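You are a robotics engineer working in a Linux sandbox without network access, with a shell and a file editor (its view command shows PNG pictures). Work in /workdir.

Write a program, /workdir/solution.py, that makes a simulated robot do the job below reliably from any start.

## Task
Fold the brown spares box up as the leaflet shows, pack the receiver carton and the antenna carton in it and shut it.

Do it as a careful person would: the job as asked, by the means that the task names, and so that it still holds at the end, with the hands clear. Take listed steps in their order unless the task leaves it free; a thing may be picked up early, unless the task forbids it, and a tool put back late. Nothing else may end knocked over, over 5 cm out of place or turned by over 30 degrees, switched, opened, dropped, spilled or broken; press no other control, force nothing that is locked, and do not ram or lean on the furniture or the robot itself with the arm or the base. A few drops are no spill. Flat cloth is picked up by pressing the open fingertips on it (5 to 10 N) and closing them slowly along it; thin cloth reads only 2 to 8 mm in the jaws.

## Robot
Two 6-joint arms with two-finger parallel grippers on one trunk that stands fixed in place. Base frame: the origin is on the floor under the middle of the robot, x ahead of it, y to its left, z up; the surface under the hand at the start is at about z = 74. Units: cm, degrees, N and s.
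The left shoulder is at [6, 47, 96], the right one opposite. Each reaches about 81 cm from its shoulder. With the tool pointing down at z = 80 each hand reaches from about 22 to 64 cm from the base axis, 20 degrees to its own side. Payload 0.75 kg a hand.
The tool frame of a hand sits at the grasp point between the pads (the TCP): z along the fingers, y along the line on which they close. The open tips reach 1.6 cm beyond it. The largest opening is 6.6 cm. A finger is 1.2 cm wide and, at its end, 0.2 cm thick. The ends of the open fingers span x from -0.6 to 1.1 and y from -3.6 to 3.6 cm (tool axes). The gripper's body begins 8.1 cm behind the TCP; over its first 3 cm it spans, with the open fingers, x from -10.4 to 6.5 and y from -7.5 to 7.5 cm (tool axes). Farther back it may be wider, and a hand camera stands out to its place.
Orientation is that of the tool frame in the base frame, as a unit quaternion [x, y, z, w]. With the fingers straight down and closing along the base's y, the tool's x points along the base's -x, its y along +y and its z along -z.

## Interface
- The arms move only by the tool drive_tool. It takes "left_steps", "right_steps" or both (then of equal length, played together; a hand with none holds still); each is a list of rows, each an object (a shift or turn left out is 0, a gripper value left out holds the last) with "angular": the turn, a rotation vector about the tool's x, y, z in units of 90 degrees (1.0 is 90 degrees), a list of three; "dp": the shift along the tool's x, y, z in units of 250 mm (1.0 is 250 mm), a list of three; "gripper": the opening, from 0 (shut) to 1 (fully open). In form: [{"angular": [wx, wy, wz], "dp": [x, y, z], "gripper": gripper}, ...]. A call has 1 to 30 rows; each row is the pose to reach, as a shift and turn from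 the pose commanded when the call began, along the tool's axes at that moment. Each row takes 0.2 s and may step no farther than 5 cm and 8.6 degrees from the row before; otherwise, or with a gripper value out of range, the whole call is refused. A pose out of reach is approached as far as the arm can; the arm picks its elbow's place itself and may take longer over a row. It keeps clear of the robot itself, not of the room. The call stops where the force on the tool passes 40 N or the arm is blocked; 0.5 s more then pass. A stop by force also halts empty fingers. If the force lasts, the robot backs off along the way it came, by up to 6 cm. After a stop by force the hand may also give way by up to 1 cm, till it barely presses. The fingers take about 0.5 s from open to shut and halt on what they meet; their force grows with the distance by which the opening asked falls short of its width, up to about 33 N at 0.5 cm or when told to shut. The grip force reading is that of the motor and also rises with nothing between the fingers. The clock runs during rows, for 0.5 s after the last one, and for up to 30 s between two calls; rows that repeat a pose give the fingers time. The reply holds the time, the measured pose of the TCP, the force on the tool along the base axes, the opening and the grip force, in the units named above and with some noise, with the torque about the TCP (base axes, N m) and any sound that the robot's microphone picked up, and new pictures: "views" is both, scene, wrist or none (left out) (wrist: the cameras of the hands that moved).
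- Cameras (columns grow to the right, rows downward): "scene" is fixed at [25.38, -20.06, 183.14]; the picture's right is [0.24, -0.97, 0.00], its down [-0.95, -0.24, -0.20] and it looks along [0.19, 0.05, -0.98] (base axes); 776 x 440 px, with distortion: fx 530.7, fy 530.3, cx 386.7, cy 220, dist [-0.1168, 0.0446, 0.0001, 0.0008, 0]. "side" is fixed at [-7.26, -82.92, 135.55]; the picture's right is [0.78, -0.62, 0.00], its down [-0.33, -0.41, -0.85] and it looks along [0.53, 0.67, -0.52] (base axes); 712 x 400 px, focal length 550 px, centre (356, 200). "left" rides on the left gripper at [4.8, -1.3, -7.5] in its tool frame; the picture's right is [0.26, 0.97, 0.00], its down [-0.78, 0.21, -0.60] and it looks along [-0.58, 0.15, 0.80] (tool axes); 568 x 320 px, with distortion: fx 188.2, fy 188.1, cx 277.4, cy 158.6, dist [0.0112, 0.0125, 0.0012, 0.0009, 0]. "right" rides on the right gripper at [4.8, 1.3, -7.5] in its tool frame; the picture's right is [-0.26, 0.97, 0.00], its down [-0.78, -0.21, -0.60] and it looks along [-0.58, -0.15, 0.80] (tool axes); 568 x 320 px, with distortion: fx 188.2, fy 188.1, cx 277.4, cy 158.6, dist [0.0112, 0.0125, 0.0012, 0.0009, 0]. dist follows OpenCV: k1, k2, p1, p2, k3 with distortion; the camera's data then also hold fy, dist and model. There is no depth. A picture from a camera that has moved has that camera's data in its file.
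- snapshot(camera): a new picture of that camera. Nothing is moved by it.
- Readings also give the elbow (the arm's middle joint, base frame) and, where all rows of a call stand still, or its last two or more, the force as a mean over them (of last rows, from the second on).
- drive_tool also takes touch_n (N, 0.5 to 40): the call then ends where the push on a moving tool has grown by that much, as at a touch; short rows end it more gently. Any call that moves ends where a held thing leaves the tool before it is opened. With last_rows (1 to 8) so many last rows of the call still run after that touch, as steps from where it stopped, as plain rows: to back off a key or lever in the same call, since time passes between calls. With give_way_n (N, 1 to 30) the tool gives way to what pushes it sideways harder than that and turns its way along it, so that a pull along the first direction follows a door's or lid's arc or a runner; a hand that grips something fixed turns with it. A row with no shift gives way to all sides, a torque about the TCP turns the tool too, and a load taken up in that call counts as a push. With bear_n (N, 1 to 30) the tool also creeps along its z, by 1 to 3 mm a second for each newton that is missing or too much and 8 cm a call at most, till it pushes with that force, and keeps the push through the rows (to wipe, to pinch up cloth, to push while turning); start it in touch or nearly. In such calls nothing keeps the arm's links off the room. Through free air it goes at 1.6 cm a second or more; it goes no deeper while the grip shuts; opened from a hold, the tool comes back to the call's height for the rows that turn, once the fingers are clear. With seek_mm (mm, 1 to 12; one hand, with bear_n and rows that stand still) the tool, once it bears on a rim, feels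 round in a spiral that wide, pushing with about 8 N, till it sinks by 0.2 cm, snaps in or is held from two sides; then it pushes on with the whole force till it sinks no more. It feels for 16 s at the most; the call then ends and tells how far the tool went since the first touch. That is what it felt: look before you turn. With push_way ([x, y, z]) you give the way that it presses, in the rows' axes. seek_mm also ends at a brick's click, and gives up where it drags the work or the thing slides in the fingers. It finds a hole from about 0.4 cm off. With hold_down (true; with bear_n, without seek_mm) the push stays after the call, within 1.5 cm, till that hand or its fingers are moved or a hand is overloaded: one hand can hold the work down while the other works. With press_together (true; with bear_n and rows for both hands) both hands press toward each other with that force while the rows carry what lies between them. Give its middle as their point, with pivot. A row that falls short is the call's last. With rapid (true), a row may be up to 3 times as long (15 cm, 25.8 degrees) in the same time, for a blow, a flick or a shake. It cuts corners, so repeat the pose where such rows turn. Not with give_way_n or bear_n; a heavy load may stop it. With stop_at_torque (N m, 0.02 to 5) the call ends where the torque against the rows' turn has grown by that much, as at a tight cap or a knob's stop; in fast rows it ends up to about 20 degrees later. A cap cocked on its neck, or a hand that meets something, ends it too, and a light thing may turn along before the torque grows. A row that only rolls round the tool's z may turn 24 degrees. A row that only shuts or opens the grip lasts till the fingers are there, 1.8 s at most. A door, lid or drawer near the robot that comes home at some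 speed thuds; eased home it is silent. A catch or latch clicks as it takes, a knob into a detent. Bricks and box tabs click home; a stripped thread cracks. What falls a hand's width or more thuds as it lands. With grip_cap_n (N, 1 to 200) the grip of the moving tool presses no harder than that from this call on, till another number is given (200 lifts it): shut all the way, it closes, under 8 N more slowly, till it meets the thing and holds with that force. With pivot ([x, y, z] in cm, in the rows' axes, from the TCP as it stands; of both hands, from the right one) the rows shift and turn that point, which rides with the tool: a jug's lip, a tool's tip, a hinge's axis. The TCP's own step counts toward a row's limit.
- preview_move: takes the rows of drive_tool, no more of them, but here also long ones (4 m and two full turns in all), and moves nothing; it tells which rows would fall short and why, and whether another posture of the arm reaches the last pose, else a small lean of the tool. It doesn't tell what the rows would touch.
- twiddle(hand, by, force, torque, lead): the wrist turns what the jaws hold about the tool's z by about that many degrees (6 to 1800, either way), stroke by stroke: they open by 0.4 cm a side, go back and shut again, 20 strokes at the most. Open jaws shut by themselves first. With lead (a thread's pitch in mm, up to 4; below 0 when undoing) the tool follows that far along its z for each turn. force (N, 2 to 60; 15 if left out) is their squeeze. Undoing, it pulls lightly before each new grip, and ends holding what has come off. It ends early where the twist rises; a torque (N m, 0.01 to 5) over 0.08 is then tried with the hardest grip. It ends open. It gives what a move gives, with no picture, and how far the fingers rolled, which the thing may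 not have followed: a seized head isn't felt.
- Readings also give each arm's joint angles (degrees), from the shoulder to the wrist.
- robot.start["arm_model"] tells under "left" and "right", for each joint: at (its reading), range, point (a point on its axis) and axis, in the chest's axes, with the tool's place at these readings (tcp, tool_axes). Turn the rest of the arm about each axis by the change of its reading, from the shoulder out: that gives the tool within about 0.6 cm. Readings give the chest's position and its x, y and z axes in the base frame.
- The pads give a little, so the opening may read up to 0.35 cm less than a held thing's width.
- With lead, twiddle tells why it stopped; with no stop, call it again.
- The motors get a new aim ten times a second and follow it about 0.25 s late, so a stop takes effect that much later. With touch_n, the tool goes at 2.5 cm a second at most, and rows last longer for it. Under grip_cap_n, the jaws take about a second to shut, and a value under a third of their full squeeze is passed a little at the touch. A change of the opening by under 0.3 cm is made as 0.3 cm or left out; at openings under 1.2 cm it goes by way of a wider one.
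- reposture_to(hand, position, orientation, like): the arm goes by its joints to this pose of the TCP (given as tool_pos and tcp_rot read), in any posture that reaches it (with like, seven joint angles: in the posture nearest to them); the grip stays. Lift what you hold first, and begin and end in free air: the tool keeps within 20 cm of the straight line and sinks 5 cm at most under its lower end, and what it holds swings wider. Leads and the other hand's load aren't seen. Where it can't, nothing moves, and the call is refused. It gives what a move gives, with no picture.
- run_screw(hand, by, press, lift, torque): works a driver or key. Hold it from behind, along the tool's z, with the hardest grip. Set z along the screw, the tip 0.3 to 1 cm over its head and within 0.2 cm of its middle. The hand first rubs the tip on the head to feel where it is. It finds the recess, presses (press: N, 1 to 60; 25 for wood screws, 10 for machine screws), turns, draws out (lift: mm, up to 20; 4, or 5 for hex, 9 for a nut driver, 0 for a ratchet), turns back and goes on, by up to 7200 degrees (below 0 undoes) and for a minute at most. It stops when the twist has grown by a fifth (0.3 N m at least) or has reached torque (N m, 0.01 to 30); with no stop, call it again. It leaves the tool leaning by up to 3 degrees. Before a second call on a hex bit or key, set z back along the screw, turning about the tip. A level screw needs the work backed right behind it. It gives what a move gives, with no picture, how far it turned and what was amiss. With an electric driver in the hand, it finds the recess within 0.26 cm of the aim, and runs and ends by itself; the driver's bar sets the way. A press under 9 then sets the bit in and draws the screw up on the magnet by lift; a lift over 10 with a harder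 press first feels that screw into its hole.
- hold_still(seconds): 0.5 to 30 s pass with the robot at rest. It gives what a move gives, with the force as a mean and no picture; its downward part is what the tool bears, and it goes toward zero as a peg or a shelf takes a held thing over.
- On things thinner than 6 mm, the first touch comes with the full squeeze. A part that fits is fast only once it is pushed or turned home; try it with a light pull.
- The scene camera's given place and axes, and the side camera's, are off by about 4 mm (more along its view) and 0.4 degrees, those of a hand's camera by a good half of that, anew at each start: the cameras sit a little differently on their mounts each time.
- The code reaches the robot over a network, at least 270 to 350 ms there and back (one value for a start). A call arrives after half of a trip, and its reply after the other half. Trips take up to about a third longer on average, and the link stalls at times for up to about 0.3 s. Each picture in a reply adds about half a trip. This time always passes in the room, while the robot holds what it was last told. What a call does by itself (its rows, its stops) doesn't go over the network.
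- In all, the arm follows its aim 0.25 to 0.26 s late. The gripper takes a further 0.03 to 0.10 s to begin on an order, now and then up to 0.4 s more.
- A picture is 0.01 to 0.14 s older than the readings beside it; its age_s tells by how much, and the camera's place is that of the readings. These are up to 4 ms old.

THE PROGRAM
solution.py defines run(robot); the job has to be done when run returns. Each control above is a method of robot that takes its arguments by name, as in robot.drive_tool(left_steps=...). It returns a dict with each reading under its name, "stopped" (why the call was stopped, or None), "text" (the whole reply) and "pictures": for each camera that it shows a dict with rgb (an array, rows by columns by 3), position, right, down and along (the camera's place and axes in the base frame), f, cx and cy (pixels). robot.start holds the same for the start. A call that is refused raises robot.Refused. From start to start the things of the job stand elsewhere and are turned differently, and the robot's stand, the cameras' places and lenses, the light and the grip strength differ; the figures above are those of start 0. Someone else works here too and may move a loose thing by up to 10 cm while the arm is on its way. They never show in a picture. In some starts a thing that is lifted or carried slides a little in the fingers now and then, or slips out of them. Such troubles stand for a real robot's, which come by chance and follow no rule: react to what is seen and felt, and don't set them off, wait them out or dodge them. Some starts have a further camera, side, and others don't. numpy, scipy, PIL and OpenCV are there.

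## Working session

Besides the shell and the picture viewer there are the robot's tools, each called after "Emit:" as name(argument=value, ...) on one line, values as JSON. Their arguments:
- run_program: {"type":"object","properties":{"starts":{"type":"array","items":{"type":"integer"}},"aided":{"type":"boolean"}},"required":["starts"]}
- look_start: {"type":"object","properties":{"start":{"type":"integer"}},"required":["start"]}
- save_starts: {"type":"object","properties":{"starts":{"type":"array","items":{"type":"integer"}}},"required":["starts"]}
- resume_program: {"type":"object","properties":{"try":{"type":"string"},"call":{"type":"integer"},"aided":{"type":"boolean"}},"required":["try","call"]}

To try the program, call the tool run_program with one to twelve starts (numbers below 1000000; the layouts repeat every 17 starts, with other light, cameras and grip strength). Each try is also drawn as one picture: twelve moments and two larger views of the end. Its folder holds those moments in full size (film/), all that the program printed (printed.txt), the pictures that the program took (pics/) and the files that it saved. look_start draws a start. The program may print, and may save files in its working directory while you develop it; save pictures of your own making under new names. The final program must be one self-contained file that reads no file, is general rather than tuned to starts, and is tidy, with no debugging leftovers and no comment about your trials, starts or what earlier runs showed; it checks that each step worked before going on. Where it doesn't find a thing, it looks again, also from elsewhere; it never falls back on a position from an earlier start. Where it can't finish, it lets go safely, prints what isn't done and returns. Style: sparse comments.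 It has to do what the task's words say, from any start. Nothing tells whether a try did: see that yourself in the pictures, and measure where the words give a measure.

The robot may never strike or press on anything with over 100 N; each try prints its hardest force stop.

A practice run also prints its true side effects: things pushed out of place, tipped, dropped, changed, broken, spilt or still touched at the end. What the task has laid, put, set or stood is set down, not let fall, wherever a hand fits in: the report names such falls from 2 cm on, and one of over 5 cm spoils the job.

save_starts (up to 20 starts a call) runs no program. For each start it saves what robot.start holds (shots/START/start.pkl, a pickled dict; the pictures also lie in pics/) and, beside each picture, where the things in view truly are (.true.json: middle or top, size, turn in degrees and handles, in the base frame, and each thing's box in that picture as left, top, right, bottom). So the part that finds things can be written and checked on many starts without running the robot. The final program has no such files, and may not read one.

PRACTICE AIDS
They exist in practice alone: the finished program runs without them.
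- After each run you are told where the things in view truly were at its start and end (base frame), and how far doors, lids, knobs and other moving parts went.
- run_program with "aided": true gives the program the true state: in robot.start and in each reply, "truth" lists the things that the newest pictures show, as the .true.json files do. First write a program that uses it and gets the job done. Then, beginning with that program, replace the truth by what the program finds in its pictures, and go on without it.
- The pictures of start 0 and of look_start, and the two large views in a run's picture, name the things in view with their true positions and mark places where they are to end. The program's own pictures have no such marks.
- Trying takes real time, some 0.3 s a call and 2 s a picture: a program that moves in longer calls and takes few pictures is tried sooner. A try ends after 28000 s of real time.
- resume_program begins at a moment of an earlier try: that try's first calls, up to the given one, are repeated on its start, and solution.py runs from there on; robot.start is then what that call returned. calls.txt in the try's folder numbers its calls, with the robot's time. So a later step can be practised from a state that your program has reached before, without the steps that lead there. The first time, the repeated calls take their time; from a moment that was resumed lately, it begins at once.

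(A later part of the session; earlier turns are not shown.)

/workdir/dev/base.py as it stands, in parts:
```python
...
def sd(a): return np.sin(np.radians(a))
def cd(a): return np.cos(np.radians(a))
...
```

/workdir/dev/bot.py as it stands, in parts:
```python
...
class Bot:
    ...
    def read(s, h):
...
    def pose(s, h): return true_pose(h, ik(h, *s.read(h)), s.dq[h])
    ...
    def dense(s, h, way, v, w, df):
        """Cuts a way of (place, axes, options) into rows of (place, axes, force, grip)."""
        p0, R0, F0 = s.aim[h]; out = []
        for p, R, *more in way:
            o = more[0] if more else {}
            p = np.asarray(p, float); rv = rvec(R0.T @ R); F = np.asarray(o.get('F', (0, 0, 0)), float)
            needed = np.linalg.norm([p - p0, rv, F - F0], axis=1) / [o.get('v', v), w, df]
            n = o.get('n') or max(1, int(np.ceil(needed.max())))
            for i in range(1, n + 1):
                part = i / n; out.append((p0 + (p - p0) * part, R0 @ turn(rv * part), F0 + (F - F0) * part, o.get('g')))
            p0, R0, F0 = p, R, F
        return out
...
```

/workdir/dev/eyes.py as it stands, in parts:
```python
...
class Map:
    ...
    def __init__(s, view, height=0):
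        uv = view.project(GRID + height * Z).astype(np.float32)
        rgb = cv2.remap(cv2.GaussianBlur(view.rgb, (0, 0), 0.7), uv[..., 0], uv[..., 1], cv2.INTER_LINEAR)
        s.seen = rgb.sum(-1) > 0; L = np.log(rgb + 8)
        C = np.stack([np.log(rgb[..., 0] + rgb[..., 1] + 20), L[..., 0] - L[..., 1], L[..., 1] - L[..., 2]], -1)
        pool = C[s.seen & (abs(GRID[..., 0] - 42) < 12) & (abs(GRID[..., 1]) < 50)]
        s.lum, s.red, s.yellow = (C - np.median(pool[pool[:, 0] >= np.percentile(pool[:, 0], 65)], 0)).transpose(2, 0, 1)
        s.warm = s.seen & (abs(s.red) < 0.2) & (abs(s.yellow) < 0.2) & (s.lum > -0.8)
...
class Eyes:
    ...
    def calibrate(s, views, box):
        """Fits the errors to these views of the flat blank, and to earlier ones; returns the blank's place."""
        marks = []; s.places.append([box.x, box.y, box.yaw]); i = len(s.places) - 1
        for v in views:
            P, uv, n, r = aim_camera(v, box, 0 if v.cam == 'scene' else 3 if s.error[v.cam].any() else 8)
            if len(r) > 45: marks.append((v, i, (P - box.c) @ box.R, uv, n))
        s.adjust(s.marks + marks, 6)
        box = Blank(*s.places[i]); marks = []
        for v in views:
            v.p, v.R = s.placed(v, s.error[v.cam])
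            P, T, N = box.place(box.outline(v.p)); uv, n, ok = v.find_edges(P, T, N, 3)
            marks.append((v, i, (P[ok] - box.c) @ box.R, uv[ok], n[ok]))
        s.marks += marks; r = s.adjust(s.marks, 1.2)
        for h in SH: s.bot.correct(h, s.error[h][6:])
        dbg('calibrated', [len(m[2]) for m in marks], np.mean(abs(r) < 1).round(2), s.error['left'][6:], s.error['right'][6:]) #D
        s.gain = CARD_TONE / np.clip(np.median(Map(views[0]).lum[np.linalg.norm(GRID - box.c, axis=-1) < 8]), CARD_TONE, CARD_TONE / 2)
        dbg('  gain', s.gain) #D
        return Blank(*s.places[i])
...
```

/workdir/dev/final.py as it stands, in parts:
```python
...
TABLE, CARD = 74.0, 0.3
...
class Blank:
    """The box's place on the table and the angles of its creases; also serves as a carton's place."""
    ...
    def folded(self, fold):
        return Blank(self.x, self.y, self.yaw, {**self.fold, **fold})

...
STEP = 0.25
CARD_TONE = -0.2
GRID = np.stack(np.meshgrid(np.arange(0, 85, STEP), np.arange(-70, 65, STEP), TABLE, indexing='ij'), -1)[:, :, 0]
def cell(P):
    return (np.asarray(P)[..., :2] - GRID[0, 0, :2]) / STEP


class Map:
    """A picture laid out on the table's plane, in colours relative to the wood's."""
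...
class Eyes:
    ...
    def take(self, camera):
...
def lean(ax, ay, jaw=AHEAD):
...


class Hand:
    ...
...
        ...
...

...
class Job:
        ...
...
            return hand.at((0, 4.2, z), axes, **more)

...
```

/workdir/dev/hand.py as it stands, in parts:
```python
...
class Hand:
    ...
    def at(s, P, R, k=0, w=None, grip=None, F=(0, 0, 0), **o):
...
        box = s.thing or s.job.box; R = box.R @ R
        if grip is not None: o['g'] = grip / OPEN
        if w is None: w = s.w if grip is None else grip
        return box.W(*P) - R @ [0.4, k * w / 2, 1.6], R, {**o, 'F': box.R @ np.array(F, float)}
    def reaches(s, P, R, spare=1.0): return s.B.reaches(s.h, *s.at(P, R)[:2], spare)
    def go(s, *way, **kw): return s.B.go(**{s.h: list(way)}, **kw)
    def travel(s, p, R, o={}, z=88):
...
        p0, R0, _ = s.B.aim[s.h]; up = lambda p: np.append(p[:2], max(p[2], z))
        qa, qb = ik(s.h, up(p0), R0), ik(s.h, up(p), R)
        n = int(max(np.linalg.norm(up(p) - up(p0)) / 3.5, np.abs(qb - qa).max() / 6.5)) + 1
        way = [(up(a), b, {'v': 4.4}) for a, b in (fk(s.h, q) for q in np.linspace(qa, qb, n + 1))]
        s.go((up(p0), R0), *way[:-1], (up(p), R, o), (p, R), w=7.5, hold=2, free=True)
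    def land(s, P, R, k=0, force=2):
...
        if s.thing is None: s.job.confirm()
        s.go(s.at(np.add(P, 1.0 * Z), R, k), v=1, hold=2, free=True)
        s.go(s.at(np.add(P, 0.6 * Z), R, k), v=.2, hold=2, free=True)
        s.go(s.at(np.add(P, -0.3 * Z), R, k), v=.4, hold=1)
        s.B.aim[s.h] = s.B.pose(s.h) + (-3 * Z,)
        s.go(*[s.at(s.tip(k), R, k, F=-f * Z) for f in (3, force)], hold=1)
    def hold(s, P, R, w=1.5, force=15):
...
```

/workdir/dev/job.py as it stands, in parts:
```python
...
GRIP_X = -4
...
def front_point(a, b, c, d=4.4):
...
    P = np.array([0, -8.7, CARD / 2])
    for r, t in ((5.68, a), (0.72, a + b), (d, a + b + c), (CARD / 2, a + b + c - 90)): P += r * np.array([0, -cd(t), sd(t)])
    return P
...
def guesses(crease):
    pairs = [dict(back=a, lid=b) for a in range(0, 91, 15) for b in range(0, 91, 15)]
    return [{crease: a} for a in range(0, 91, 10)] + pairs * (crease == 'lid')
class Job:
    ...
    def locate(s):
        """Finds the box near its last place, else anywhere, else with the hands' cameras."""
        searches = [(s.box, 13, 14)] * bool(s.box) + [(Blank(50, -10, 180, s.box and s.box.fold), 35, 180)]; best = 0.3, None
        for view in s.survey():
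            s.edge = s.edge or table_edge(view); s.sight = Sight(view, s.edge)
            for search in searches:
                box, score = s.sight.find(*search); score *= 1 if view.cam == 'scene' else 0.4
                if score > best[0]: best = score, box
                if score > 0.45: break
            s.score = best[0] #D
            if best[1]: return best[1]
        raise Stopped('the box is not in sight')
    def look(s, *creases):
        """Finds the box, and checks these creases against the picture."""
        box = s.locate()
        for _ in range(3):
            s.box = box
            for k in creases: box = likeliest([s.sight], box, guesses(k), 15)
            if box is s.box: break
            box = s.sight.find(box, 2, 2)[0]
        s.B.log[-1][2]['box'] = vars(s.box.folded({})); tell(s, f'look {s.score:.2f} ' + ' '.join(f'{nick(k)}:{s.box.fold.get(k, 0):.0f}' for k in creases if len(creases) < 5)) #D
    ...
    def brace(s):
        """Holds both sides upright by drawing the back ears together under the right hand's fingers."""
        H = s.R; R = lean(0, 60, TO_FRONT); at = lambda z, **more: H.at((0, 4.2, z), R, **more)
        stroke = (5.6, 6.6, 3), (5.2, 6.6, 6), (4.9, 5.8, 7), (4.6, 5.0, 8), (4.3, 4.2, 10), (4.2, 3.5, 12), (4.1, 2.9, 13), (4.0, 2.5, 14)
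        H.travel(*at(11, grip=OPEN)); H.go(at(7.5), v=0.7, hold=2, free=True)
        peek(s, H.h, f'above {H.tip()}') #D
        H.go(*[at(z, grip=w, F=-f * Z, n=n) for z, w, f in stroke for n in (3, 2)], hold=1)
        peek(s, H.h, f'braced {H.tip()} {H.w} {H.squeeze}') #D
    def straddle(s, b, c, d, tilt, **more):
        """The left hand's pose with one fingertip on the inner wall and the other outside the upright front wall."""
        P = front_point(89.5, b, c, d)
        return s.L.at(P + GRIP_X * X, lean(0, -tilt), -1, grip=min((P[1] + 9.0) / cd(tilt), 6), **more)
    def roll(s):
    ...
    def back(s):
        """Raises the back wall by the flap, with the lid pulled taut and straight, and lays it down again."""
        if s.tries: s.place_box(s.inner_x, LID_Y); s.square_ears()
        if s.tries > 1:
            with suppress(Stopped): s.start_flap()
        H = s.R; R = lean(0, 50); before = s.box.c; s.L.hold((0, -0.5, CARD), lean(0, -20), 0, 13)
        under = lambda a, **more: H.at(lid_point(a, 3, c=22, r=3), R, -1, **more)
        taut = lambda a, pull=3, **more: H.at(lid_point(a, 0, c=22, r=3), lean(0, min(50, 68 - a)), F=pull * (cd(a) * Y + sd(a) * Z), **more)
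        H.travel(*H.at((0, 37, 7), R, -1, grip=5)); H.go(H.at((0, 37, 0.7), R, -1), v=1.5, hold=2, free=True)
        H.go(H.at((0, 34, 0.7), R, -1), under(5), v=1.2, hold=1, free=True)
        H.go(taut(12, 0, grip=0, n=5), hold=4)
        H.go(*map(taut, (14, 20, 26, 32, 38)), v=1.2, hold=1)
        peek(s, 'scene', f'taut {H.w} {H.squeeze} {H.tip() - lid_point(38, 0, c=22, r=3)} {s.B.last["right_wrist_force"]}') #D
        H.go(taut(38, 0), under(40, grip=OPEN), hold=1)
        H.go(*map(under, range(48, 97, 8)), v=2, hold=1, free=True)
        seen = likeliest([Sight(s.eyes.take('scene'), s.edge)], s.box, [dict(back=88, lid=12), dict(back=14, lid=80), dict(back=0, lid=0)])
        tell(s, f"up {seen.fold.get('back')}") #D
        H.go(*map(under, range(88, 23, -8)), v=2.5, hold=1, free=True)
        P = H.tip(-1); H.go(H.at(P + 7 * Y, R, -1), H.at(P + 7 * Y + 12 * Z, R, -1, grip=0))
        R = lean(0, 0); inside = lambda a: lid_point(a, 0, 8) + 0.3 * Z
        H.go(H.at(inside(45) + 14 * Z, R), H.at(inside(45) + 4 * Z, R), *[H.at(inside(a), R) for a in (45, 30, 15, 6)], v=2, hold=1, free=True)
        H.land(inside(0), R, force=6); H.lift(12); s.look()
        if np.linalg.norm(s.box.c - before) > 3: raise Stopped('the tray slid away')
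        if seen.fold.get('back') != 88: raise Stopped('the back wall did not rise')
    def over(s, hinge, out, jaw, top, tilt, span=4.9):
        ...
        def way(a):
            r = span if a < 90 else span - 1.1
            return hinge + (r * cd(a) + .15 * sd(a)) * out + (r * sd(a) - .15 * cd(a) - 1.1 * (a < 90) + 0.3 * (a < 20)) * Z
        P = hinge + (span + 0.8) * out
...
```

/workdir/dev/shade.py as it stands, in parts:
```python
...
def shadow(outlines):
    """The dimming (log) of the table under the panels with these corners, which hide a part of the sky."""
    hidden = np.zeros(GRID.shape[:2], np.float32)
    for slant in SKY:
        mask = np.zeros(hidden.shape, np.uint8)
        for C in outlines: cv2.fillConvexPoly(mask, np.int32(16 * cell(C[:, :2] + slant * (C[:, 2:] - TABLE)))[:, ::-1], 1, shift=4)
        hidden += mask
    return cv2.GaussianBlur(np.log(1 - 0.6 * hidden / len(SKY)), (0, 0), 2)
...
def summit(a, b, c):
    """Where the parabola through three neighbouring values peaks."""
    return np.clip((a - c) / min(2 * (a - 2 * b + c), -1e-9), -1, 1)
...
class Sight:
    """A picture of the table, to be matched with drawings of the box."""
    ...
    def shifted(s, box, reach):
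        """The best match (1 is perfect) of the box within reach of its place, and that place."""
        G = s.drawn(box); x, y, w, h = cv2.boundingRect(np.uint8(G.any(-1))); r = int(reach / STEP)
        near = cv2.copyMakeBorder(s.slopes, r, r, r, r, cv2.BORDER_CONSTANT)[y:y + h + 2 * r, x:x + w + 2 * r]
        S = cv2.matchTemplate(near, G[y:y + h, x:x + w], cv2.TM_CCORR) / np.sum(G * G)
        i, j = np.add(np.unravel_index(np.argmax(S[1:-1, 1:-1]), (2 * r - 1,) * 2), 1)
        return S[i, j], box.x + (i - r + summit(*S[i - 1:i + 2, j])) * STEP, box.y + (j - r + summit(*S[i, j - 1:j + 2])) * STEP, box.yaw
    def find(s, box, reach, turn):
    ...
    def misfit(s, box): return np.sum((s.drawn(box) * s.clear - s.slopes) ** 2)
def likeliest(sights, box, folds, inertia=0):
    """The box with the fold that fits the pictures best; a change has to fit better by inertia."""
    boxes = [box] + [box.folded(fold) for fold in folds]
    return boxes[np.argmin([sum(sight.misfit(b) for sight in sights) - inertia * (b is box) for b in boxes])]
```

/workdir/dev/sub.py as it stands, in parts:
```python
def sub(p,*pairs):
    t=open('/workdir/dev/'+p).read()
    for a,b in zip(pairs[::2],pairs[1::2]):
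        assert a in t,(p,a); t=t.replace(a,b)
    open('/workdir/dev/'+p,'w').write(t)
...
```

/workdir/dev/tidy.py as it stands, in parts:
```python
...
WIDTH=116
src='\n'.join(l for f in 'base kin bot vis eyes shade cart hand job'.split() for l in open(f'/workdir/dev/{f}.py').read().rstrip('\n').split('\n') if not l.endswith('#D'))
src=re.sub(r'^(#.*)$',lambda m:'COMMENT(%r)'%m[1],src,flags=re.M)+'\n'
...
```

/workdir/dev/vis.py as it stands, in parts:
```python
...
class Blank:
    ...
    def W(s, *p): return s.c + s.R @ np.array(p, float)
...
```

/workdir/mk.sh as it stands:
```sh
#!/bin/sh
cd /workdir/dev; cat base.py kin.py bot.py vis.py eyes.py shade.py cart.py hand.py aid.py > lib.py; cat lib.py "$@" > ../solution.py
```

```bash
cd /workdir; n=$(grep -n "^# --- Hands" dev/final.py | cut -d: -f1); sed -n "$n,+395p" dev/final.py | grep -v '^$'
```

```text
# --- Hands --------------------------------------------------------------------
OPEN = 6.6
DOWN = frame(-Z, Y)
# Lines on which the jaws may close, in the box's frame.
AHEAD, TO_FRONT, TO_LID = (0, -1), (1, 0), (-1, 0)
def lean(ax, ay, jaw=AHEAD):
    """Tool axes with the fingers down and the hand leaning by these angles toward x and y."""
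    return frame([-tan(ax), -tan(ay), -1], [jaw[0], jaw[1], 0])
class Hand:
    """One hand, guided by a fingertip (-1 or 1, 0 for their middle) in the frame of the box or of another thing."""
    def __init__(self, job, arm, thing=None):
        self.job, self.bot, self.arm, self.thing = job, job.bot, arm, thing
    def on(self, thing):
        return Hand(self.job, self.arm, thing)
    @property
    def opening(self):
        return self.bot.last[self.arm + '_grip_width']
    @property
    def squeeze(self):
        return self.bot.last[self.arm + '_grasp_force']
    @property
    def torque(self):
        return self.job.box.axes.T @ self.bot.last[self.arm + '_ft_torque']
    def tip(self, finger=0):
        place, axes = self.bot.pose(self.arm)
        return (self.thing or self.job.box).local(place + axes @ [0.4, finger * self.opening / 2, 1.6])
    def at(self, point, axes, finger=0, width=None, grip=None, push=(0, 0, 0), **options):
        """The waypoint that puts a fingertip at this place with the jaws at this width, and pushes there."""
        box = self.thing or self.job.box
        axes = box.axes @ axes
        if grip is not None:
            options['grip'] = grip / OPEN
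        if width is None:
            width = self.opening if grip is None else grip
        return box.point(*point) - axes @ [0.4, finger * width / 2,
                                           1.6], axes, {**options, 'push': box.axes @ np.array(push, float)}
    def reaches(self, point, axes, spare=1.0):
        return self.bot.reaches(self.arm, *self.at(point, axes)[:2], spare)
    def go(self, *way, **options):
        return self.bot.go(**{self.arm: list(way)}, **options)
    def travel(self, place, axes, options={}, z=88):
        """Goes up, across and down to a waypoint."""
        place0, axes0, _ = self.bot.aim[self.arm]
        def up(place):
            return np.append(place[:2], max(place[2], z))
        qa, qb = inverse(self.arm, up(place0), axes0), inverse(self.arm, up(place), axes)
        n = int(max(np.linalg.norm(up(place) - up(place0)) / 3.5, np.abs(qb - qa).max() / 6.5)) + 1
        way = [(up(a), b, {'step': 4.4}) for a, b in (forward(self.arm, q) for q in np.linspace(qa, qb, n + 1))]
        self.go((up(place0), axes0), *way[:-1], (up(place), axes, options), (place, axes), swing=7.5, hold=2,
                free=True)
    def land(self, point, axes, finger=0, force=2):
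        """Sets a fingertip gently on the card and presses."""
        if self.thing is None:
            self.job.confirm()
        self.go(self.at(np.add(point, 1.0 * Z), axes, finger), step=1, hold=2, free=True)
        self.go(self.at(np.add(point, 0.6 * Z), axes, finger), step=0.2, hold=2, free=True)
        self.go(self.at(np.add(point, -0.3 * Z), axes, finger), step=0.4, hold=1)
        self.bot.aim[self.arm] = self.bot.pose(self.arm) + (-3 * Z,)
        self.go(*[self.at(self.tip(finger), axes, finger, push=-push * Z) for push in (3, force)], hold=1)
    def hold(self, point, axes, width=1.5, force=15):
        self.travel(*self.at(np.add(point, 8 * Z), axes, grip=width))
        self.land(point, axes, force=force)
    def lift(self, dz=2):
        place, axes = self.bot.pose(self.arm)
        self.go((place, axes), (place + dz * Z, self.bot.aim[self.arm][1]), step=1)
    def back_off(self, far):
        place, axes = self.bot.aim[self.arm][:2]
        self.go((place - far * axes[:, 2], axes), step=1.5, grip_cap_n=200)
    def let_go(self):
        place, axes = self.bot.pose(self.arm)
        if place[2] > 98:
            return
        self.go((place, axes, {'grip': 1} if self.opening > 0.4 else {}), hold=4)
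        self.lift(2)
        self.back_off(6)
    def park(self):
        home = np.array([28, 42 if self.arm == 'left' else -46, 102.0])
        if np.linalg.norm(self.bot.aim[self.arm][0] - home) < 1:
            return
        if self.bot.aim[self.arm][2].any():
            self.lift()
        self.travel(home, DOWN)
# --- The job ------------------------------------------------------------------
# Where the box is laid for its sides, its front and its lid, so that both arms reach it.
WORK_X, SIDES_Y, FRONT_Y, LID_Y = 38.5, -8, 1, 8
# The y at which the cartons wait, and their y in the box.
SPOTS = {'receiver': 53, 'antenna': 43}
SEATS = {'receiver': 3.1, 'antenna': -2.8}
# Heights for carrying a carton over the table and over a wall.
LOW, HIGH = 2.6, 8.6
# Where along the front wall the left hand grips it.
GRIP_X = -4
# How the lid may stand: open, nearly shut with its flap outside, or with its flap inside.
LID_STATES = [dict(back=a, lid=b, flap=57) for a in (0, 15, 30, 45) for b in (0, 15, 30)]
LID_STATES += [dict(back=a, lid=b, flap=c) for a in (83, 89) for b in range(50, 95, 4)
               for c in (0, 18, 35, 50, 62) if c <= 9 * (90 - b)]
LID_STATES += [dict(back=89, lid=b, flap=92) for b in range(74, 95, 4)]
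def nearest_yaw(yaw, to):
    return (yaw - to + 90) % 180 - 90 + to
def spring_back(angle):
    """The angle at which a crease comes to rest after it was bent this far."""
    return 0.64 * angle - 8.8
def front_point(front, top, inner, along=4.4):
    """A point on the outer face of the inner wall, with the three front creases at these angles."""
    point = np.array([0, -8.7, CARD / 2])
    for length, angle in ((5.68, front), (0.72, front + top), (along, front + top + inner),
                          (CARD / 2, front + top + inner - 90)):
        point += length * np.array([0, -cos(angle), sin(angle)])
    return point
def lid_point(back, lid=0, on_lid=16.34, flap=0, on_flap=0):
    """A point on the outer face of the lid or of its flap, with the three back creases at these angles."""
    point = np.array([0, 8.65, CARD / 2])
    for length, angle in ((5.71, back), (on_lid, back + lid), (on_flap, back + lid + flap),
                          (CARD / 2, back + lid + flap - 90)):
        point += length * np.array([0, cos(angle), sin(angle)])
    return point
def guesses(crease):
    pairs = [dict(back=angle, lid=other) for angle in range(0, 91, 15) for other in range(0, 91, 15)]
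    return [{crease: angle} for angle in range(0, 91, 10)] + pairs * (crease == 'lid')
class Job:
    """The steps of the job. Each checks its result, raises Stopped if it failed, and can be begun again."""
    def __init__(self, robot):
        self.bot = Bot(robot)
        self.eyes = Eyes(self.bot)
        self.left, self.right = Hand(self, 'left'), Hand(self, 'right')
        self.box = self.edge = self.sight = self.carried = None
        self.cartons = {}
        self.tries = 0
    @property
    def inner_x(self):
        """The box's x for work on its far side: as near as the table's edge allows."""
        return max(34, self.edge + 10)
    def park(self):
        self.left.park()
        self.right.park()
    def survey(self):
        """Pictures of the table: first the scene camera's, then the hands' from above."""
        self.park()
        yield self.eyes.take('scene')
        for hand, y in (self.left, 20), (self.right, -20):
            hand.travel(np.array([30, y, 105.0]), DOWN)
            view = self.eyes.take(hand.arm)
            hand.park()
            yield view
    def locate(self):
        """Finds the box near its last place, else anywhere, else with the hands' cameras."""
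        searches = [(self.box, 13, 14)] * bool(self.box) + [(Blank(50, -10, 180, self.box and self.box.fold), 35,
                                                             180)]
        best = 0.3, None
        for view in self.survey():
            self.edge = self.edge or table_edge(view)
            self.sight = Sight(view, self.edge)
            for search in searches:
                box, score = self.sight.find(*search)
                score *= 1 if view.camera == 'scene' else 0.4
                if score > best[0]:
                    best = score, box
                if score > 0.45:
                    break
            if best[1]:
                return best[1]
        raise Stopped('the box is not in sight')
    def look(self, *creases):
        """Finds the box, and checks these creases against the picture."""
        box = self.locate()
        for _ in range(3):
            self.box = box
            for crease in creases:
                box = likeliest([self.sight], box, guesses(crease), 15)
            if box is self.box:
                break
            box = self.sight.find(box, 2, 2)[0]
    def confirm(self):
        """Before the first touch: is the box still where it was seen?"""
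        if any(force.any() for _, _, force in self.bot.aim.values()):
            return
        sight = Sight(self.eyes.take('scene'), self.edge)
        if sight.find(self.box, 12, 6)[1] > sight.shifted(self.box, 0.75)[0] + 0.12:
            raise Stopped('the box was moved')
    def angle(self, crease):
        return self.box.fold.get(crease, 0)
    def expect(self, creases, angle):
        """Looks whether the creases have come to rest at about this angle."""
        self.box.fold.update(dict.fromkeys(creases, angle))
        self.look(*creases)
        if min(map(self.angle, creases)) < 45:
            raise Stopped('the card did not stay folded')
    def recover(self):
        if self.carried:
            self.put_back()
        for hand in self.right, self.left, self.right:
            with suppress(Stopped):
                hand.let_go()
                hand.park()
        self.park()
    def calibrate(self, every):
        """Looks at the flat blank from many sides with each hand, to learn where arms and cameras truly are."""
        before = self.box
        views = []
        poses = [(jaw, x, y, *tilt) for jaw, x, y in ((TO_FRONT, 0, 10), (AHEAD, 4, 12), (TO_LID, 0, 4))
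                 for tilt in ((-22, 0, 10), (22, -22, 15), (0, 25, 12))]
        for hand in (self.right, self.left):
            for jaw, x, y, ax, ay, z in poses[::every]:
                for shift in range(0, 33, 2):
                    place, axes, options = hand.at((x, y - 12 * (hand is self.left), z),
                                                   lean(ax, ay - 15 * (hand is self.left), jaw), grip=OPEN)
                    place[:2] += shift * unit(SHOULDER[hand.arm][:2] + [20, 0] - place[:2])
                    place[0] = max(place[0], 31)
                    if self.bot.reaches(hand.arm, place, axes):
                        hand.travel(place, axes, options, z=90)
                        views.append(self.eyes.take(hand.arm))
                        break
            hand.park()
        self.look()
        if np.linalg.norm(self.box.centre - before.centre) > 0.5 or abs(self.box.yaw - before.yaw) > 1.5:
            raise Stopped('the box was moved')
        view = self.eyes.take('scene')
        self.box = self.eyes.calibrate([view] + views, self.box)
        self.edge = table_edge(view)
    def find_carton(self, name):
        sure = 0.7 if name == 'receiver' else 0.55
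        found = []
        for view in self.survey():
            carton, score = search_carton(view, name, self.box)
            found.append((score, len(found), carton))
            if score > sure:
                break
        score, _, carton = max(found)
        if score < sure - 0.2:
            raise Stopped(f'the {name} carton is not in sight')
        self.cartons[name] = carton
    def approach(self, name):
        """Brings the left hand over a carton that it can grip; gives the carton's place."""
        axes = lean(0, 0)
        def grippable(carton):
            return self.left.on(carton).reaches((0, 0, 0.6), axes)
        for _ in range(6):
            if name not in self.cartons:
                self.find_carton(name)
            carton = self.cartons.pop(name)
            boxed = self.box.holds(carton.centre)
            x, y, _ = carton.centre - SHOULDER['left']
            carton.yaw = nearest_yaw(carton.yaw, 180 + np.degrees(np.arctan2(y, x)))
            if not grippable(carton):
                goals = [Blank(*(carton.centre + far * unit([34, 30, TABLE] - carton.centre))[:2], carton.yaw)
                         for far in range(2, 14)]
                self.drag(carton, next((further for goal, further in zip(goals, goals[1:]) if grippable(goal)),
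                                       goals[-1]).centre)
                continue
            if boxed and np.linalg.norm(carton.centre - self.box.centre) > 3.6:
                self.right.hold((0, 11.5, CARD), lean(0, 25))
                self.drag(carton, self.box.centre)
                continue
            self.left.travel(*self.left.on(carton).at((3.5, 0, 9), axes, grip=CARTONS[name][1] + 1.4))
            view = self.eyes.take('left')
            seen, score = search_carton(view, name, self.box, carton)
            if score < 0.42:
                continue
            seen.yaw = nearest_yaw(seen.yaw, carton.yaw)
            if np.linalg.norm(seen.centre - carton.centre) > 2 or abs(seen.yaw - carton.yaw) > 20:
                self.cartons[name] = seen
            elif not boxed and (other := neighbour(view, name, self.box, seen)):
                self.drag(seen, seen.centre + 3 * unit(seen.centre - other.centre))
            else:
                return seen
        raise Stopped(f'the {name} carton does not stay put')
    def fetch(self, name):
        """Takes a carton by its long sides with the left hand and lifts it clear."""
        carton = self.approach(name)
        hand = self.left.on(carton)
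        axes = lean(0, 0)
        floor = CARD * self.box.holds(carton.centre)
        hand.go(hand.at((0, 0, 7), axes), hand.at((0, 0, 3.2), axes), step=2, hold=1, free=True)
        hand.go(hand.at((0, 0, 2.4), axes), step=0.7, hold=2, free=True)
        hand.go(hand.at((0, 0, floor + 0.45), axes), step=0.7, hold=2)
        if hand.tip()[2] > floor + 1.2:
            raise Stopped(f'a finger came down on the {name} carton')
        hand.go(hand.at((0, 0, floor + 0.45), axes, grip=0), hold=5, grip_cap_n=15)
        self.carried = name
        self.carry(carton, HIGH if floor else LOW)
        return carton
    def carry(self, place, height):
        """Moves the held carton level to above this place, and checks that it is still held."""
        hand = self.left.on(place)
        name = self.carried
        try:
            hand.go(hand.at((0, 0, height), lean(0, 0)), step=2.5 if height > 2 else 1, hold=2, carry=True,
                    free=True)
        finally:
            if abs(hand.opening - CARTONS[name][1]) > 0.6:
                self.carried = None
        if not self.carried:
            raise Stopped(f'the {name} carton is not in the jaws')
    def drag(self, carton, goal):
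        """Slides a carton that can't be gripped where it lies."""
        hand = self.left.on(Blank(carton.x, carton.y, 180))
        way = hand.thing.local(goal)
        def ori(angle):
            return rot(np.cross(Z, way), angle) @ lean(0, 0)
        tilt = next((angle for angle in range(0, 50, 5)
                     if all(hand.reaches((0, 0, z), ori(angle)) for z in (THICK, 9))), 50)
        hand.hold((0, 0, THICK), ori(tilt), 0, 5)
        hand.go(hand.at(hand.tip() + way, ori(max(tilt - 15, 0)), push=-5 * Z), step=1, hold=2, free=True)
        hand.lift()
    def set_down(self, place, floor):
        hand = self.left.on(place)
        axes = lean(0, 0)
        point = np.array([0, 0, floor + 0.45])
        name = self.carried
        self.carry(place, floor + 1.25)
        self.carried = None
        hand.go(hand.at(point - 0.15 * Z, axes), step=0.4, hold=1)
        hand.go(hand.at(point, axes, grip=CARTONS[name][1] + 0.7), hold=3)
        hand.go(hand.at(point + 2 * Z, axes), step=0.7, grip_cap_n=200)
        hand.go(hand.at(point + 9 * Z, axes), step=2, hold=1, free=True)
        self.cartons[name] = place
    def put_back(self):
        """Carries the held carton to its spot beside the work."""
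        x, y, z = self.bot.pose('left')[0]
        spot = Blank(max(30, self.edge + 8.5), SPOTS[self.carried], 180)
        height = HIGH if z > TABLE + 6 or self.box.holds([x, y, TABLE]) else LOW
        for place in Blank(x, y, 180), Blank(spot.x, y, 180), spot:
            self.carry(place, height)
        self.set_down(spot, 0)
    def put_aside(self, name):
        self.fetch(name)
        self.put_back()
    def slide(self, x, y):
        """Draws the box over the table under the right hand, or under the left one where only that reaches it."""
```

```bash
cd /workdir; python3 - <<'EOF'
import sys; sys.path.insert(0,'/workdir/dev')
from sub import *
sub('bot.py',"return np.array(s.last[h + '_tool_pos'], float), Rotation.from_quat(s.last[h + '_tcp_rot']).as_matrix()","R = Rotation.from_quat(s.last[h + '_tcp_rot']).as_matrix()\n        return np.array(s.last[h + '_tool_pos'], float), R",
"needed = np.linalg.norm([p - p0, rv, F - F0], axis=1) / [o.get('v', v), w, df]","limits = [o.get('v', v), w, df]; needed = np.linalg.norm([p - p0, rv, F - F0], axis=1) / limits")
sub('hand.py',"return box.W(*P) - R @ [0.4, k * w / 2, 1.6], R, {**o, 'F': box.R @ np.array(F, float)}","o['F'] = box.R @ np.array(F, float)\n        return box.W(*P) - R @ [0.4, k * w / 2, 1.6], R, o",
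"def travel(s, p, R, o={}, z=88):","def travel(s, p, R, o=None, z=88):","(up(p), R, o)","(up(p), R, o or {})","F=-f * Z) for f in (3, force)","F=-load * Z) for load in (3, force)")
sub('job.py',"searches = [(s.box, 13, 14)] * bool(s.box) + [(Blank(50, -10, 180, s.box and s.box.fold), 35, 180)]; best = 0.3, None",
"anywhere = Blank(50, -10, 180, s.box and s.box.fold), 35, 180\n        searches = [(s.box, 13, 14), anywhere] if s.box else [anywhere]; best = 0.3, None",
"likeliest([s.sight], box, guesses(k), 15)","s.sight.likeliest(box, guesses(k), 15)",
"seen = likeliest([Sight(s.eyes.take('scene'), s.edge)], s.box, [dict(back=88, lid=12), dict(back=14, lid=80), dict(back=0, lid=0)])",
"outcomes = [dict(back=88, lid=12), dict(back=14, lid=80), dict(back=0, lid=0)]\n        seen = Sight(s.eyes.take('scene'), s.edge).likeliest(s.box, outcomes)")
t=open('/workdir/dev/shade.py').read(); t=t[:t.index('def likeliest')]+'''    def likeliest(s, box, folds, inertia=0):
        """The box with the fold that fits the picture best; a change has to fit better by inertia."""
        boxes = [box] + [box.folded(fold) for fold in folds]
        return min(boxes, key=lambda guess: s.misfit(guess) - inertia * (guess is box))
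'''; open('/workdir/dev/shade.py','w').write(t)
EOF
./mk.sh job.py; python3 dev/tidy.py | grep -v unused; grep -H "^!!" runs/0[5-7]*/dbg.txt | sed 's/runs.//; s/.dbg.txt:!! \[[0-9]*\]//' | grep -iE "carton|moved|tool" | cut -c1-140
```

```text
never used: {'a', 'rim_points', '_', 'b', 'rim', 'n', 'run'}
methods never used: []
1756 lines
051_start0 row 1 steps farther than a row can; nothing moved
051_start0 row 1 steps farther than a row can; nothing moved
051_start0 row 1 steps farther than a row can; nothing moved
051_start0 row 1 steps farther than a row can; nothing moved
059_start29 the box was moved
059_start29 the box was moved
059_start29 the box was moved
059_start29 the box was moved
060_start21 stopped in row 6 (right hand): the force on the tool passed its limit at 54 N (the readings are from after the stop); the comman
061_start46 the receiver carton is not in the jaws
061_start46 the receiver carton is not in the jaws
061_start46 stopped in row 14 (right hand): the force on the tool passed its limit at 40 N (the readings are from after the stop); the comma
061_start46 stopped in row 3 (right hand): the force on the tool passed its limit at 40 N (the readings are from after the stop); the comman
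064_start27 stopped in row 9 (right hand): the force on the tool passed its limit at 40 N (the readings are from after the stop); the comman
064_start27 the box was moved
064_start38 the antenna carton is not in the jaws
066_start38 the receiver carton is not in the jaws
066_start38 stopped in row 6 (left hand): the force on the tool passed its limit at 40 N (the readings are from after the stop); the command
070_start30 the antenna carton is not in its place
070_start30 the antenna carton is not in sight
070_start30 the antenna carton is not in sight
070_start30 the antenna carton is not in its place
074_start202 the receiver carton is not in the jaws
077_start1702 the receiver carton is not in the jaws
077_start1704 the receiver carton is not in the jaws
```

```bash
cd /workdir; python3 - <<'EOF'
import re
t=open('/workdir/dev/final.py').read().split('\n')
# show only wrapped statements with very short continuation lines or deep indents, to spot ugly wraps
for i,l in enumerate(t):
    ind=len(l)-len(l.lstrip())
    if ind>52 or (ind>24 and len(l.strip())<9): print(i+1,t[i-1][-118:]); print(i+1,l)
EOF
```

```text
527         self.lum, self.red, self.yellow = (C - np.median(pool[pool[:, 0] >= np.percentile(pool[:, 0], 65)],
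527                                                          0)).transpose(2, 0, 1)
587         self.gain = CARD_TONE / np.clip(np.median(Map(views[0]).lum[np.linalg.norm(GRID - box.centre, axis=-1)
587                                                                     < 8]), CARD_TONE, CARD_TONE / 2)
625             cv2.fillConvexPoly(mask, np.int32(16 * cell(C[:, :2] + slant * (C[:, 2:] - TABLE)))[:, ::-1], 1,
625                                shift=4)
702                                                    j])) * STEP, box.y + (j - r + summit(*S[i, j - 1:j
702                                                                                            + 2])) * STEP, box.yaw
1411         stroke = (5.6, 6.6, 3), (5.2, 6.6, 6), (4.9, 5.8, 7), (4.6, 5.0, 8), (4.3, 4.2, 10), (4.2, 3.5,
1411                                                                                               12), (4.1, 2.9,
1412                                                                                               12), (4.1, 2.9,
1412                                                                                                     13), (4.0, 2.5,
1413                                                                                                     13), (4.0, 2.5,
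1413                                                                                                           14)
1423         return self.left.at(point + GRIP_X * X, lean(0, -tilt), -1, grip=min((point[1] + 9.0) / cos(tilt), 6),
1423                             **more)
1540                             + 0.15 * sin(angle)) * out + (radius * sin(angle) - 0.15 * cos(angle)
1540                                                           - 1.1 * (angle < 90) + 0.3 * (angle < 20)) * Z
```

```bash
cd /workdir; python3 - <<'EOF'
import sys; sys.path.insert(0,'/workdir/dev')
from sub import *
sub('eyes.py',"s.lum, s.red, s.yellow = (C - np.median(pool[pool[:, 0] >= np.percentile(pool[:, 0], 65)], 0)).transpose(2, 0, 1)","wood = np.median(pool[pool[:, 0] >= np.percentile(pool[:, 0], 65)], 0)\n        s.lum, s.red, s.yellow = (C - wood).transpose(2, 0, 1)",
"s.gain = CARD_TONE / np.clip(np.median(Map(views[0]).lum[np.linalg.norm(GRID - box.c, axis=-1) < 8]), CARD_TONE, CARD_TONE / 2)","tone = np.median(Map(views[0]).lum[np.linalg.norm(GRID - box.c, axis=-1) < 8])\n        s.gain = CARD_TONE / np.clip(tone, CARD_TONE, CARD_TONE / 2)")
sub('shade.py',"for C in outlines: cv2.fillConvexPoly(mask, np.int32(16 * cell(C[:, :2] + slant * (C[:, 2:] - TABLE)))[:, ::-1], 1, shift=4)","for C in outlines:\n            cast = cell(C[:, :2] + slant * (C[:, 2:] - TABLE)); cv2.fillConvexPoly(mask, np.int32(16 * cast)[:, ::-1], 1, shift=4)",
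"return S[i, j], box.x + (i - r + summit(*S[i - 1:i + 2, j])) * STEP, box.y + (j - r + summit(*S[i, j - 1:j + 2])) * STEP, box.yaw","dx, dy = i - r + summit(*S[i - 1:i + 2, j]), j - r + summit(*S[i, j - 1:j + 2])\n        return S[i, j], box.x + dx * STEP, box.y + dy * STEP, box.yaw")
sub('job.py',"stroke = (5.6, 6.6, 3), (5.2, 6.6, 6), (4.9, 5.8, 7), (4.6, 5.0, 8), (4.3, 4.2, 10), (4.2, 3.5, 12), (4.1, 2.9, 13), (4.0, 2.5, 14)","stroke = [(5.6, 6.6, 3), (5.2, 6.6, 6), (4.9, 5.8, 7), (4.6, 5.0, 8), (4.3, 4.2, 10), (4.2, 3.5, 12), (4.1, 2.9, 13), (4.0, 2.5, 14)]",
"""P = front_point(89.5, b, c, d)
        return s.L.at(P + GRIP_X * X, lean(0, -tilt), -1, grip=min((P[1] + 9.0) / cd(tilt), 6), **more)""","""P = front_point(89.5, b, c, d); grip = min((P[1] + 9.0) / cd(tilt), 6)
        return s.L.at(P + GRIP_X * X, lean(0, -tilt), -1, grip=grip, **more)""",
"""r = span if a < 90 else span - 1.1
            return hinge + (r * cd(a) + .15 * sd(a)) * out + (r * sd(a) - .15 * cd(a) - 1.1 * (a < 90) + 0.3 * (a < 20)) * Z""","""r = span if a < 90 else span - 1.1; drop = 1.1 * (a < 90) - 0.3 * (a < 20)
            return hinge + (r * cd(a) + .15 * sd(a)) * out + (r * sd(a) - .15 * cd(a) - drop) * Z""")
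EOF
./mk.sh job.py; python3 dev/tidy.py | grep -v unused; python3 - <<'EOF'
import ast,collections,inspect,sys
T=ast.parse(open('/workdir/dev/final.py').read()); K=collections.defaultdict(set)
for n in ast.walk(T):
    if isinstance(n,ast.Call):
        for k in n.keywords:
            if k.arg: K[getattr(n.func,'attr',getattr(n.func,'id',None))].add(k.arg)
for k,v in K.items(): print(k,sorted(v),end='; ')
print(); print([ast.unparse(f).split('\n')[0] for f in ast.walk(T) if isinstance(f,ast.FunctionDef) and f.name in K])
EOF
```

```text
never used: {'_', 'a', 'b', 'rim', 'n', 'run', 'rim_points'}
methods never used: []
1753 lines
norm ['axis']; dict ['back', 'flap', 'lid']; map_coordinates ['cval', 'order']; meshgrid ['indexing']; min ['key']; go ['carry', 'free', 'grip_cap_n', 'hold', 'left', 'ramp', 'right', 'step', 'swing']; land ['force']; hold ['force']; call ['camera', 'seconds']; update ['front', 'inner', 'top']; at ['grip', 'push', 'rows', 'width']; travel ['z']; fillConvexPoly ['shift']; taut ['grip', 'rows']; under ['grip']; horn ['push']; way ['grip', 'rows', 'width']; straddle ['rows']; lid_point ['flap', 'on_flap']; project ['R']; cup ['push']; 
['def lid_point(back, lid=0, on_lid=16.34, flap=0, on_flap=0):', 'def call(self, name, **arguments):', 'def go(self, step=3.0, swing=6.0, ramp=4.0, hold=0, left=None, right=None, free=False, carry=False, **options):', 'def project(self, P, p=None, R=None):', 'def at(self, point, axes, finger=0, width=None, grip=None, push=(0, 0, 0), **options):', 'def go(self, *way, **options):', 'def travel(self, place, axes, options=None, z=88):', 'def land(self, point, axes, finger=0, force=2):', 'def hold(self, point, axes, width=1.5, force=15):', 'def straddle(self, top, inner, along, tilt, **more):', 'def cup(self, gap, shift=0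, **more):', 'def horn(self, y, z, **more):', 'def way(angle):', 'def way(angle, off=0.45, height=0.9):', 'def way(*angles):', 'def way(*angles, **more):', 'def at(z, **more):', 'def under(angle, **more):', 'def taut(angle, pull=3, **more):', 'def way(angle):', 'def at(y):', 'def way(angle):', 'def way(back, lid, along, tilt=55, **more):', 'def at(width, tilt, **more):']
```

```bash
cd /workdir; cp dev/final.py solution.py; cp dev/final.py dev/final_080.py; mkdir -p dev/bak81; cp dev/{base,kin,bot,vis,eyes,shade,cart,hand,aid,job,tidy}.py dev/bak81/; python3 -c "import solution"
```

```text
(no output)
```

Emit:
run_program(starts=[3409,3410,3411,3412,3413,3414,3415,3416,3417,3421], aided=false)

```text
start 3409: the program ran to its end; ended at 1683 s after 671 calls; force stops 0; side effects: none; picture: runs/080_start3409/film.png
truly, at the start (base frame, cm): brown spares box middle [33.4, -16.7, 74.1], turned 155.0 degrees; receiver carton middle [33.4, 16.0, 74.8], turned -8.0 degrees; brown spares box inside top [33.3, -16.9, 74.3], turned 155.0 degrees; antenna carton middle [39.6, 7.6, 74.8], turned 2.0 degrees; brown spares box right front ear middle [28.3, -1.9, 74.1], turned to -0.0 degrees (shut 90.0, open 0.0); brown spares box inner wall middle [41.1, -0.6, 74.1], turned to -0.0 degrees (shut 90.0, open 0.0); brown spares box wall top middle [39.7, -3.4, 74.1], turned to -0.0 degrees (shut 90.0, open 0.0); brown spares box front wall middle [38.3, -6.3, 74.1], turned to -0.0 degrees (shut 90.0, open 0.0); brown spares box back wall middle [28.5, -27.2, 74.1], turned to -0.0 degrees (shut 90.0, open 0.0); brown spares box right side middle [23.4, -12.0, 74.1], turned to -0.0 degrees (shut 90.0, open 0.0); brown spares box right back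 ear middle [18.6, -22.2, 74.1], turned to 0.0 degrees (shut 90.0, open 0.0); brown spares box left side middle [43.4, -21.5, 74.1], turned to -0.0 degrees (shut 90.0, open 0.0); brown spares box left back ear middle [38.5, -31.6, 74.1], turned to 0.0 degrees (shut 90.0, open 0.0); grey cell spacer middle [49.0, 33.5, 75.0], turned -90.0 degrees; brown spares box left front ear middle [48.2, -11.3, 74.1], turned to -0.0 degrees (shut 90.0, open 0.0); brown spares box lid middle [23.7, -37.1, 74.1], turned to -0.0 degrees (shut 90.0, open 0.0)
truly, at the end (base frame, cm): brown spares box middle [39.7, 8.3, 74.1], turned 177.0 degrees; receiver carton middle [39.1, 5.2, 75.1], turned -3.0 degrees; brown spares box inside top [39.7, 8.1, 74.3], turned 177.0 degrees; antenna carton middle [39.4, 11.1, 75.1], turned -4.0 degrees; grey cell spacer middle [49.0, 33.5, 75.0], turned -90.0 degrees; brown spares box wall top middle [40.1, 16.7, 79.9], turned to 89.6 degrees (shut 90.0, open 0.0); cell holder middle [51.0, 52.0, 79.4], turned -90.0 degrees; brown spares box right front ear middle [34.9, 16.9, 77.0], turned to 89.6 degrees (shut 90.0, open 0.0); brown spares box front wall middle [40.2, 17.0, 77.0], turned to 89.5 degrees (shut 90.0, open 0.0); brown spares box inner wall middle [40.1, 16.3, 77.0], turned to 89.7 degrees (shut 90.0, open 0.0); brown spares box lid flap middle [40.1, 15.8, 76.9], turned to 85.8 degrees (shut 90.0, open 0.0); brown spares box left front ear middle [45.4, 16.4, 77.0], turned to 89.6 degrees (shut 90.0, open 0.0); blue pack lid middle [57.7, 33.5, 75.7], turned -90.0 degrees; lithium cell middle [48.5, 68.7, 77.9], turned 90.0 degrees; gold thumb nut middle [59.2, 45.8, 74.6], turned -90.0 degrees; brown spares box right side middle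 [31.6, 8.7, 77.0], turned to 89.6 degrees (shut 90.0, open 0.0)
truly, parts that move: brown spares box right front ear turns from 90 (shut) to 0 (open) degrees: -0 at the start, -1.9 to 150.7 on the way, 89.6 at the end; brown spares box inner wall turns from 90 (shut) to 0 (open) degrees: -0 at the start, -0 to 106.6 on the way, 89.7 at the end; brown spares box wall top turns from 90 (shut) to 0 (open) degrees: -0 at the start, -0.1 to 97.2 on the way, 89.6 at the end; brown spares box front wall turns from 90 (shut) to 0 (open) degrees: -0 at the start, -0.2 to 90.5 on the way, 89.5 at the end; brown spares box back wall turns from 90 (shut) to 0 (open) degrees: -0 at the start, -0.1 to 90.4 on the way, 87.9 at the end; brown spares box right side turns from 90 (shut) to 0 (open) degrees: -0 at the start, -0 to 135.3 on the way, 89.6 at the end; brown spares box right back ear turns from 90 (shut) to 0 (open) degrees: 0 at the start, -1.9 to 164.2 on the way, 89.6 at the end; brown spares box left side turns from 90 (shut) to 0 (open) degrees: -0 at the start, -0 to 135.3 on the way, 89.6 at the end
The box is folded, packed and shut.

start 3410: the program ran to its end; ended at 1735 s after 694 calls; force stops 0; side effects: none; picture: runs/080_start3410/film.png
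truly, at the start (base frame, cm): brown spares box middle [40.5, 1.7, 74.1], turned 164.0 degrees; receiver carton middle [33.3, 29.1, 74.8], turned -5.0 degrees; brown spares box inside top [40.5, 1.6, 74.3], turned 164.0 degrees; antenna carton middle [49.5, 29.9, 74.8], turned -103.0 degrees; grey cell spacer middle [54.0, 48.5, 75.0], turned -90.0 degrees; brown spares box inner wall middle [45.5, 18.9, 74.1], turned to 0.0 degrees (shut 90.0, open 0.0); brown spares box right back ear middle [26.9, -6.0, 74.1], turned to 0.0 degrees (shut 90.0, open 0.0); brown spares box right side middle [29.9, 4.8, 74.1], turned to -0.0 degrees (shut 90.0, open 0.0); brown spares box wall top middle [44.6, 15.9, 74.1], turned to -0.0 degrees (shut 90.0, open 0.0); blue pack lid middle [62.7, 48.5, 75.7], turned -90.0 degrees; brown spares box back wall middle [37.4, -9.3, 74.1], turned to -0.0 degrees (shut 90.0, open 0.0); brown spares box right front ear middle [33.1, 15.6, 74.1], turned to -0.0 degrees (shut 90.0, open 0.0); brown spares box front wall middle [43.7, 12.8, 74.1], turned to -0.0 degrees (shut 90.0, open 0.0); brown spares box right lid wing middle [24.7, -17.5, 74.1], turned to 0.0 degrees (shut 90.0, open 0.0); brown spares box lid middle [34.3, -19.9, 74.1], turned to 0.0 degrees (shut 90.0, open 0.0); orange fuse middle [69.7, 49.5, 75.9], turned -90.0 degrees
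truly, at the end (base frame, cm): brown spares box middle [38.4, 8.3, 74.1], turned 176.0 degrees; receiver carton middle [38.0, 5.0, 75.1], turned -3.0 degrees; brown spares box inside top [38.4, 8.1, 74.3], turned 176.0 degrees; antenna carton middle [38.1, 11.0, 75.1], turned -5.0 degrees; brown spares box wall top middle [39.0, 16.6, 79.9], turned to 83.0 degrees (shut 90.0, open 0.0); brown spares box right front ear middle [33.7, 16.9, 77.0], turned to 89.6 degrees (shut 90.0, open 0.0); brown spares box front wall middle [39.0, 16.9, 77.0], turned to 89.5 degrees (shut 90.0, open 0.0); brown spares box inner wall middle [38.9, 16.2, 77.1], turned to 96.2 degrees (shut 90.0, open 0.0); brown spares box lid flap middle [38.9, 15.8, 76.8], turned to 85.4 degrees (shut 90.0, open 0.0); orange t-shirt middle [48.3, -67.2, 78.0], its own corners (two of the hem, then the upper outer ends) [[49.3, -55.5, 74.2], [50.2, -68.3, 74.2], [37.9, -57.1, 74.2], [55.4, -59.9, 74.1]], the middle of its top edge [45.9, -80.6, 74.5], 13% lying open; grey cell spacer middle [54.0, 48.5, 75.0], turned -90.0 degrees; brown spares box left front ear middle [44.2, 16.2, 77.0], turned to 89.6 degrees (shut 90.0, open 0.0); brown spares box right side middle [30.3, 8.8, 77.0], turned to 89.6 degrees (shut 90.0, open 0.0); brown spares box right lid wing middle [30.6, 8.3, 77.3], turned to 88.4 degrees (shut 90.0, open 0.0); brown spares box lid middle [38.4, 7.6, 79.5], turned to 94.4 degrees (shut 90.0, open 0.0); blue pack lid middle [62.7, 48.5, 75.7], turned -90.0 degrees
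truly, parts that move: brown spares box inner wall turns from 90 (shut) to 0 (open) degrees: 0 at the start, 0 to 110.7 on the way, 96.2 at the end; brown spares box right back ear turns from 90 (shut) to 0 (open) degrees: 0 at the start, -3.6 to 164.9 on the way, 89.5 at the end; brown spares box right side turns from 90 (shut) to 0 (open) degrees: -0 at the start, -0 to 136.4 on the way, 89.6 at the end; brown spares box wall top turns from 90 (shut) to 0 (open) degrees: -0 at the start, -0.2 to 84 on the way, 83 at the end; brown spares box back wall turns from 90 (shut) to 0 (open) degrees: -0 at the start, -0.3 to 90.4 on the way, 87.9 at the end; brown spares box right front ear turns from 90 (shut) to 0 (open) degrees: -0 at the start, -3.7 to 151.1 on the way, 89.6 at the end; brown spares box front wall turns from 90 (shut) to 0 (open) degrees: -0 at the start, -0.2 to 90.5 on the way, 89.5 at the end; brown spares box right lid wing turns from 90 (shut) to 0 (open) degrees: 0 at the start, 0 to 160.2 on the way, 88.4 at the end
The box is folded, packed and shut.

start 3411: the program ran to its end; ended at 1795 s after 725 calls; force stops 0; side effects: none; picture: runs/080_start3411/film.png
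truly, at the start (base frame, cm): brown spares box middle [39.7, -22.0, 74.1], turned 168.0 degrees; receiver carton middle [33.0, 17.8, 74.8], turned 72.0 degrees; brown spares box inside top [39.7, -22.1, 74.3], turned 168.0 degrees; antenna carton middle [43.0, 18.7, 74.8], turned -116.0 degrees; brown spares box right front ear middle [31.2, -8.7, 74.1], turned to -0.0 degrees (shut 90.0, open 0.0); brown spares box right side middle [28.9, -19.7, 74.1], turned to -0.0 degrees (shut 90.0, open 0.0); brown spares box front wall middle [42.0, -10.7, 74.1], turned to -0.0 degrees (shut 90.0, open 0.0); brown spares box wall top middle [42.7, -7.5, 74.1], turned to -0.0 degrees (shut 90.0, open 0.0); brown spares box inner wall middle [43.3, -4.5, 74.1], turned to -0.0 degrees (shut 90.0, open 0.0); brown spares box right back ear middle [26.7, -30.8, 74.1], turned to 0.0 degrees (shut 90.0, open 0.0); brown spares box back wall middle [37.4, -33.2, 74.1], turned to -0.0 degrees (shut 90.0, open 0.0); brown spares box left front ear middle [52.7, -13.1, 74.1], turned to -0.0 degrees (shut 90.0, open 0.0); brown spares box left side middle [50.5, -24.2, 74.1], turned to -0.0 degrees (shut 90.0, open 0.0); brown spares box left back ear middle [48.2, -35.2, 74.1], turned to 0.0 degrees (shut 90.0, open 0.0); box leaflet middle [66.7, -6.4, 87.3], turned -97.0 degrees; brown spares box right lid wing middle [25.4, -42.4, 74.1], turned to 0.0 degrees (shut 90.0, open 0.0)
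truly, at the end (base frame, cm): brown spares box middle [38.6, 7.4, 74.1], turned -180.0 degrees; receiver carton middle [38.1, 4.1, 75.1], turned -179.0 degrees; brown spares box inside top [38.6, 7.2, 74.3], turned -180.0 degrees; antenna carton middle [38.5, 10.0, 75.1], turned 2.0 degrees; grey cell spacer middle [49.0, 38.5, 75.0], turned -90.0 degrees; brown spares box wall top middle [38.6, 15.7, 79.9], turned to 89.3 degrees (shut 90.0, open 0.0); brown spares box right front ear middle [33.3, 15.7, 77.0], turned to 89.6 degrees (shut 90.0, open 0.0); brown spares box front wall middle [38.6, 16.1, 77.0], turned to 89.5 degrees (shut 90.0, open 0.0); cell holder middle [51.0, 57.0, 79.4], turned -90.0 degrees; brown spares box inner wall middle [38.6, 15.4, 77.0], turned to 90.0 degrees (shut 90.0, open 0.0); brown spares box lid flap middle [38.6, 14.9, 76.9], turned to 85.6 degrees (shut 90.0, open 0.0); brown spares box left front ear middle [43.8, 15.8, 77.0], turned to 89.6 degrees (shut 90.0, open 0.0); blue pack lid middle [57.7, 38.5, 75.7], turned -90.0 degrees; gold thumb nut middle [59.2, 50.8, 74.6], turned -90.0 degrees; orange t-shirt middle [43.3, -77.2, 78.0], its own corners (two of the hem, then the upper outer ends) [[44.3, -65.5, 74.2], [45.2, -78.3, 74.2], [32.9, -67.1, 74.2], [50.4, -69.9, 74.1]], the middle of its top edge [40.9, -90.6, 74.5], 13% lying open; brown spares box right side middle [30.5, 7.3, 77.0], turned to 89.6 degrees (shut 90.0, open 0.0)
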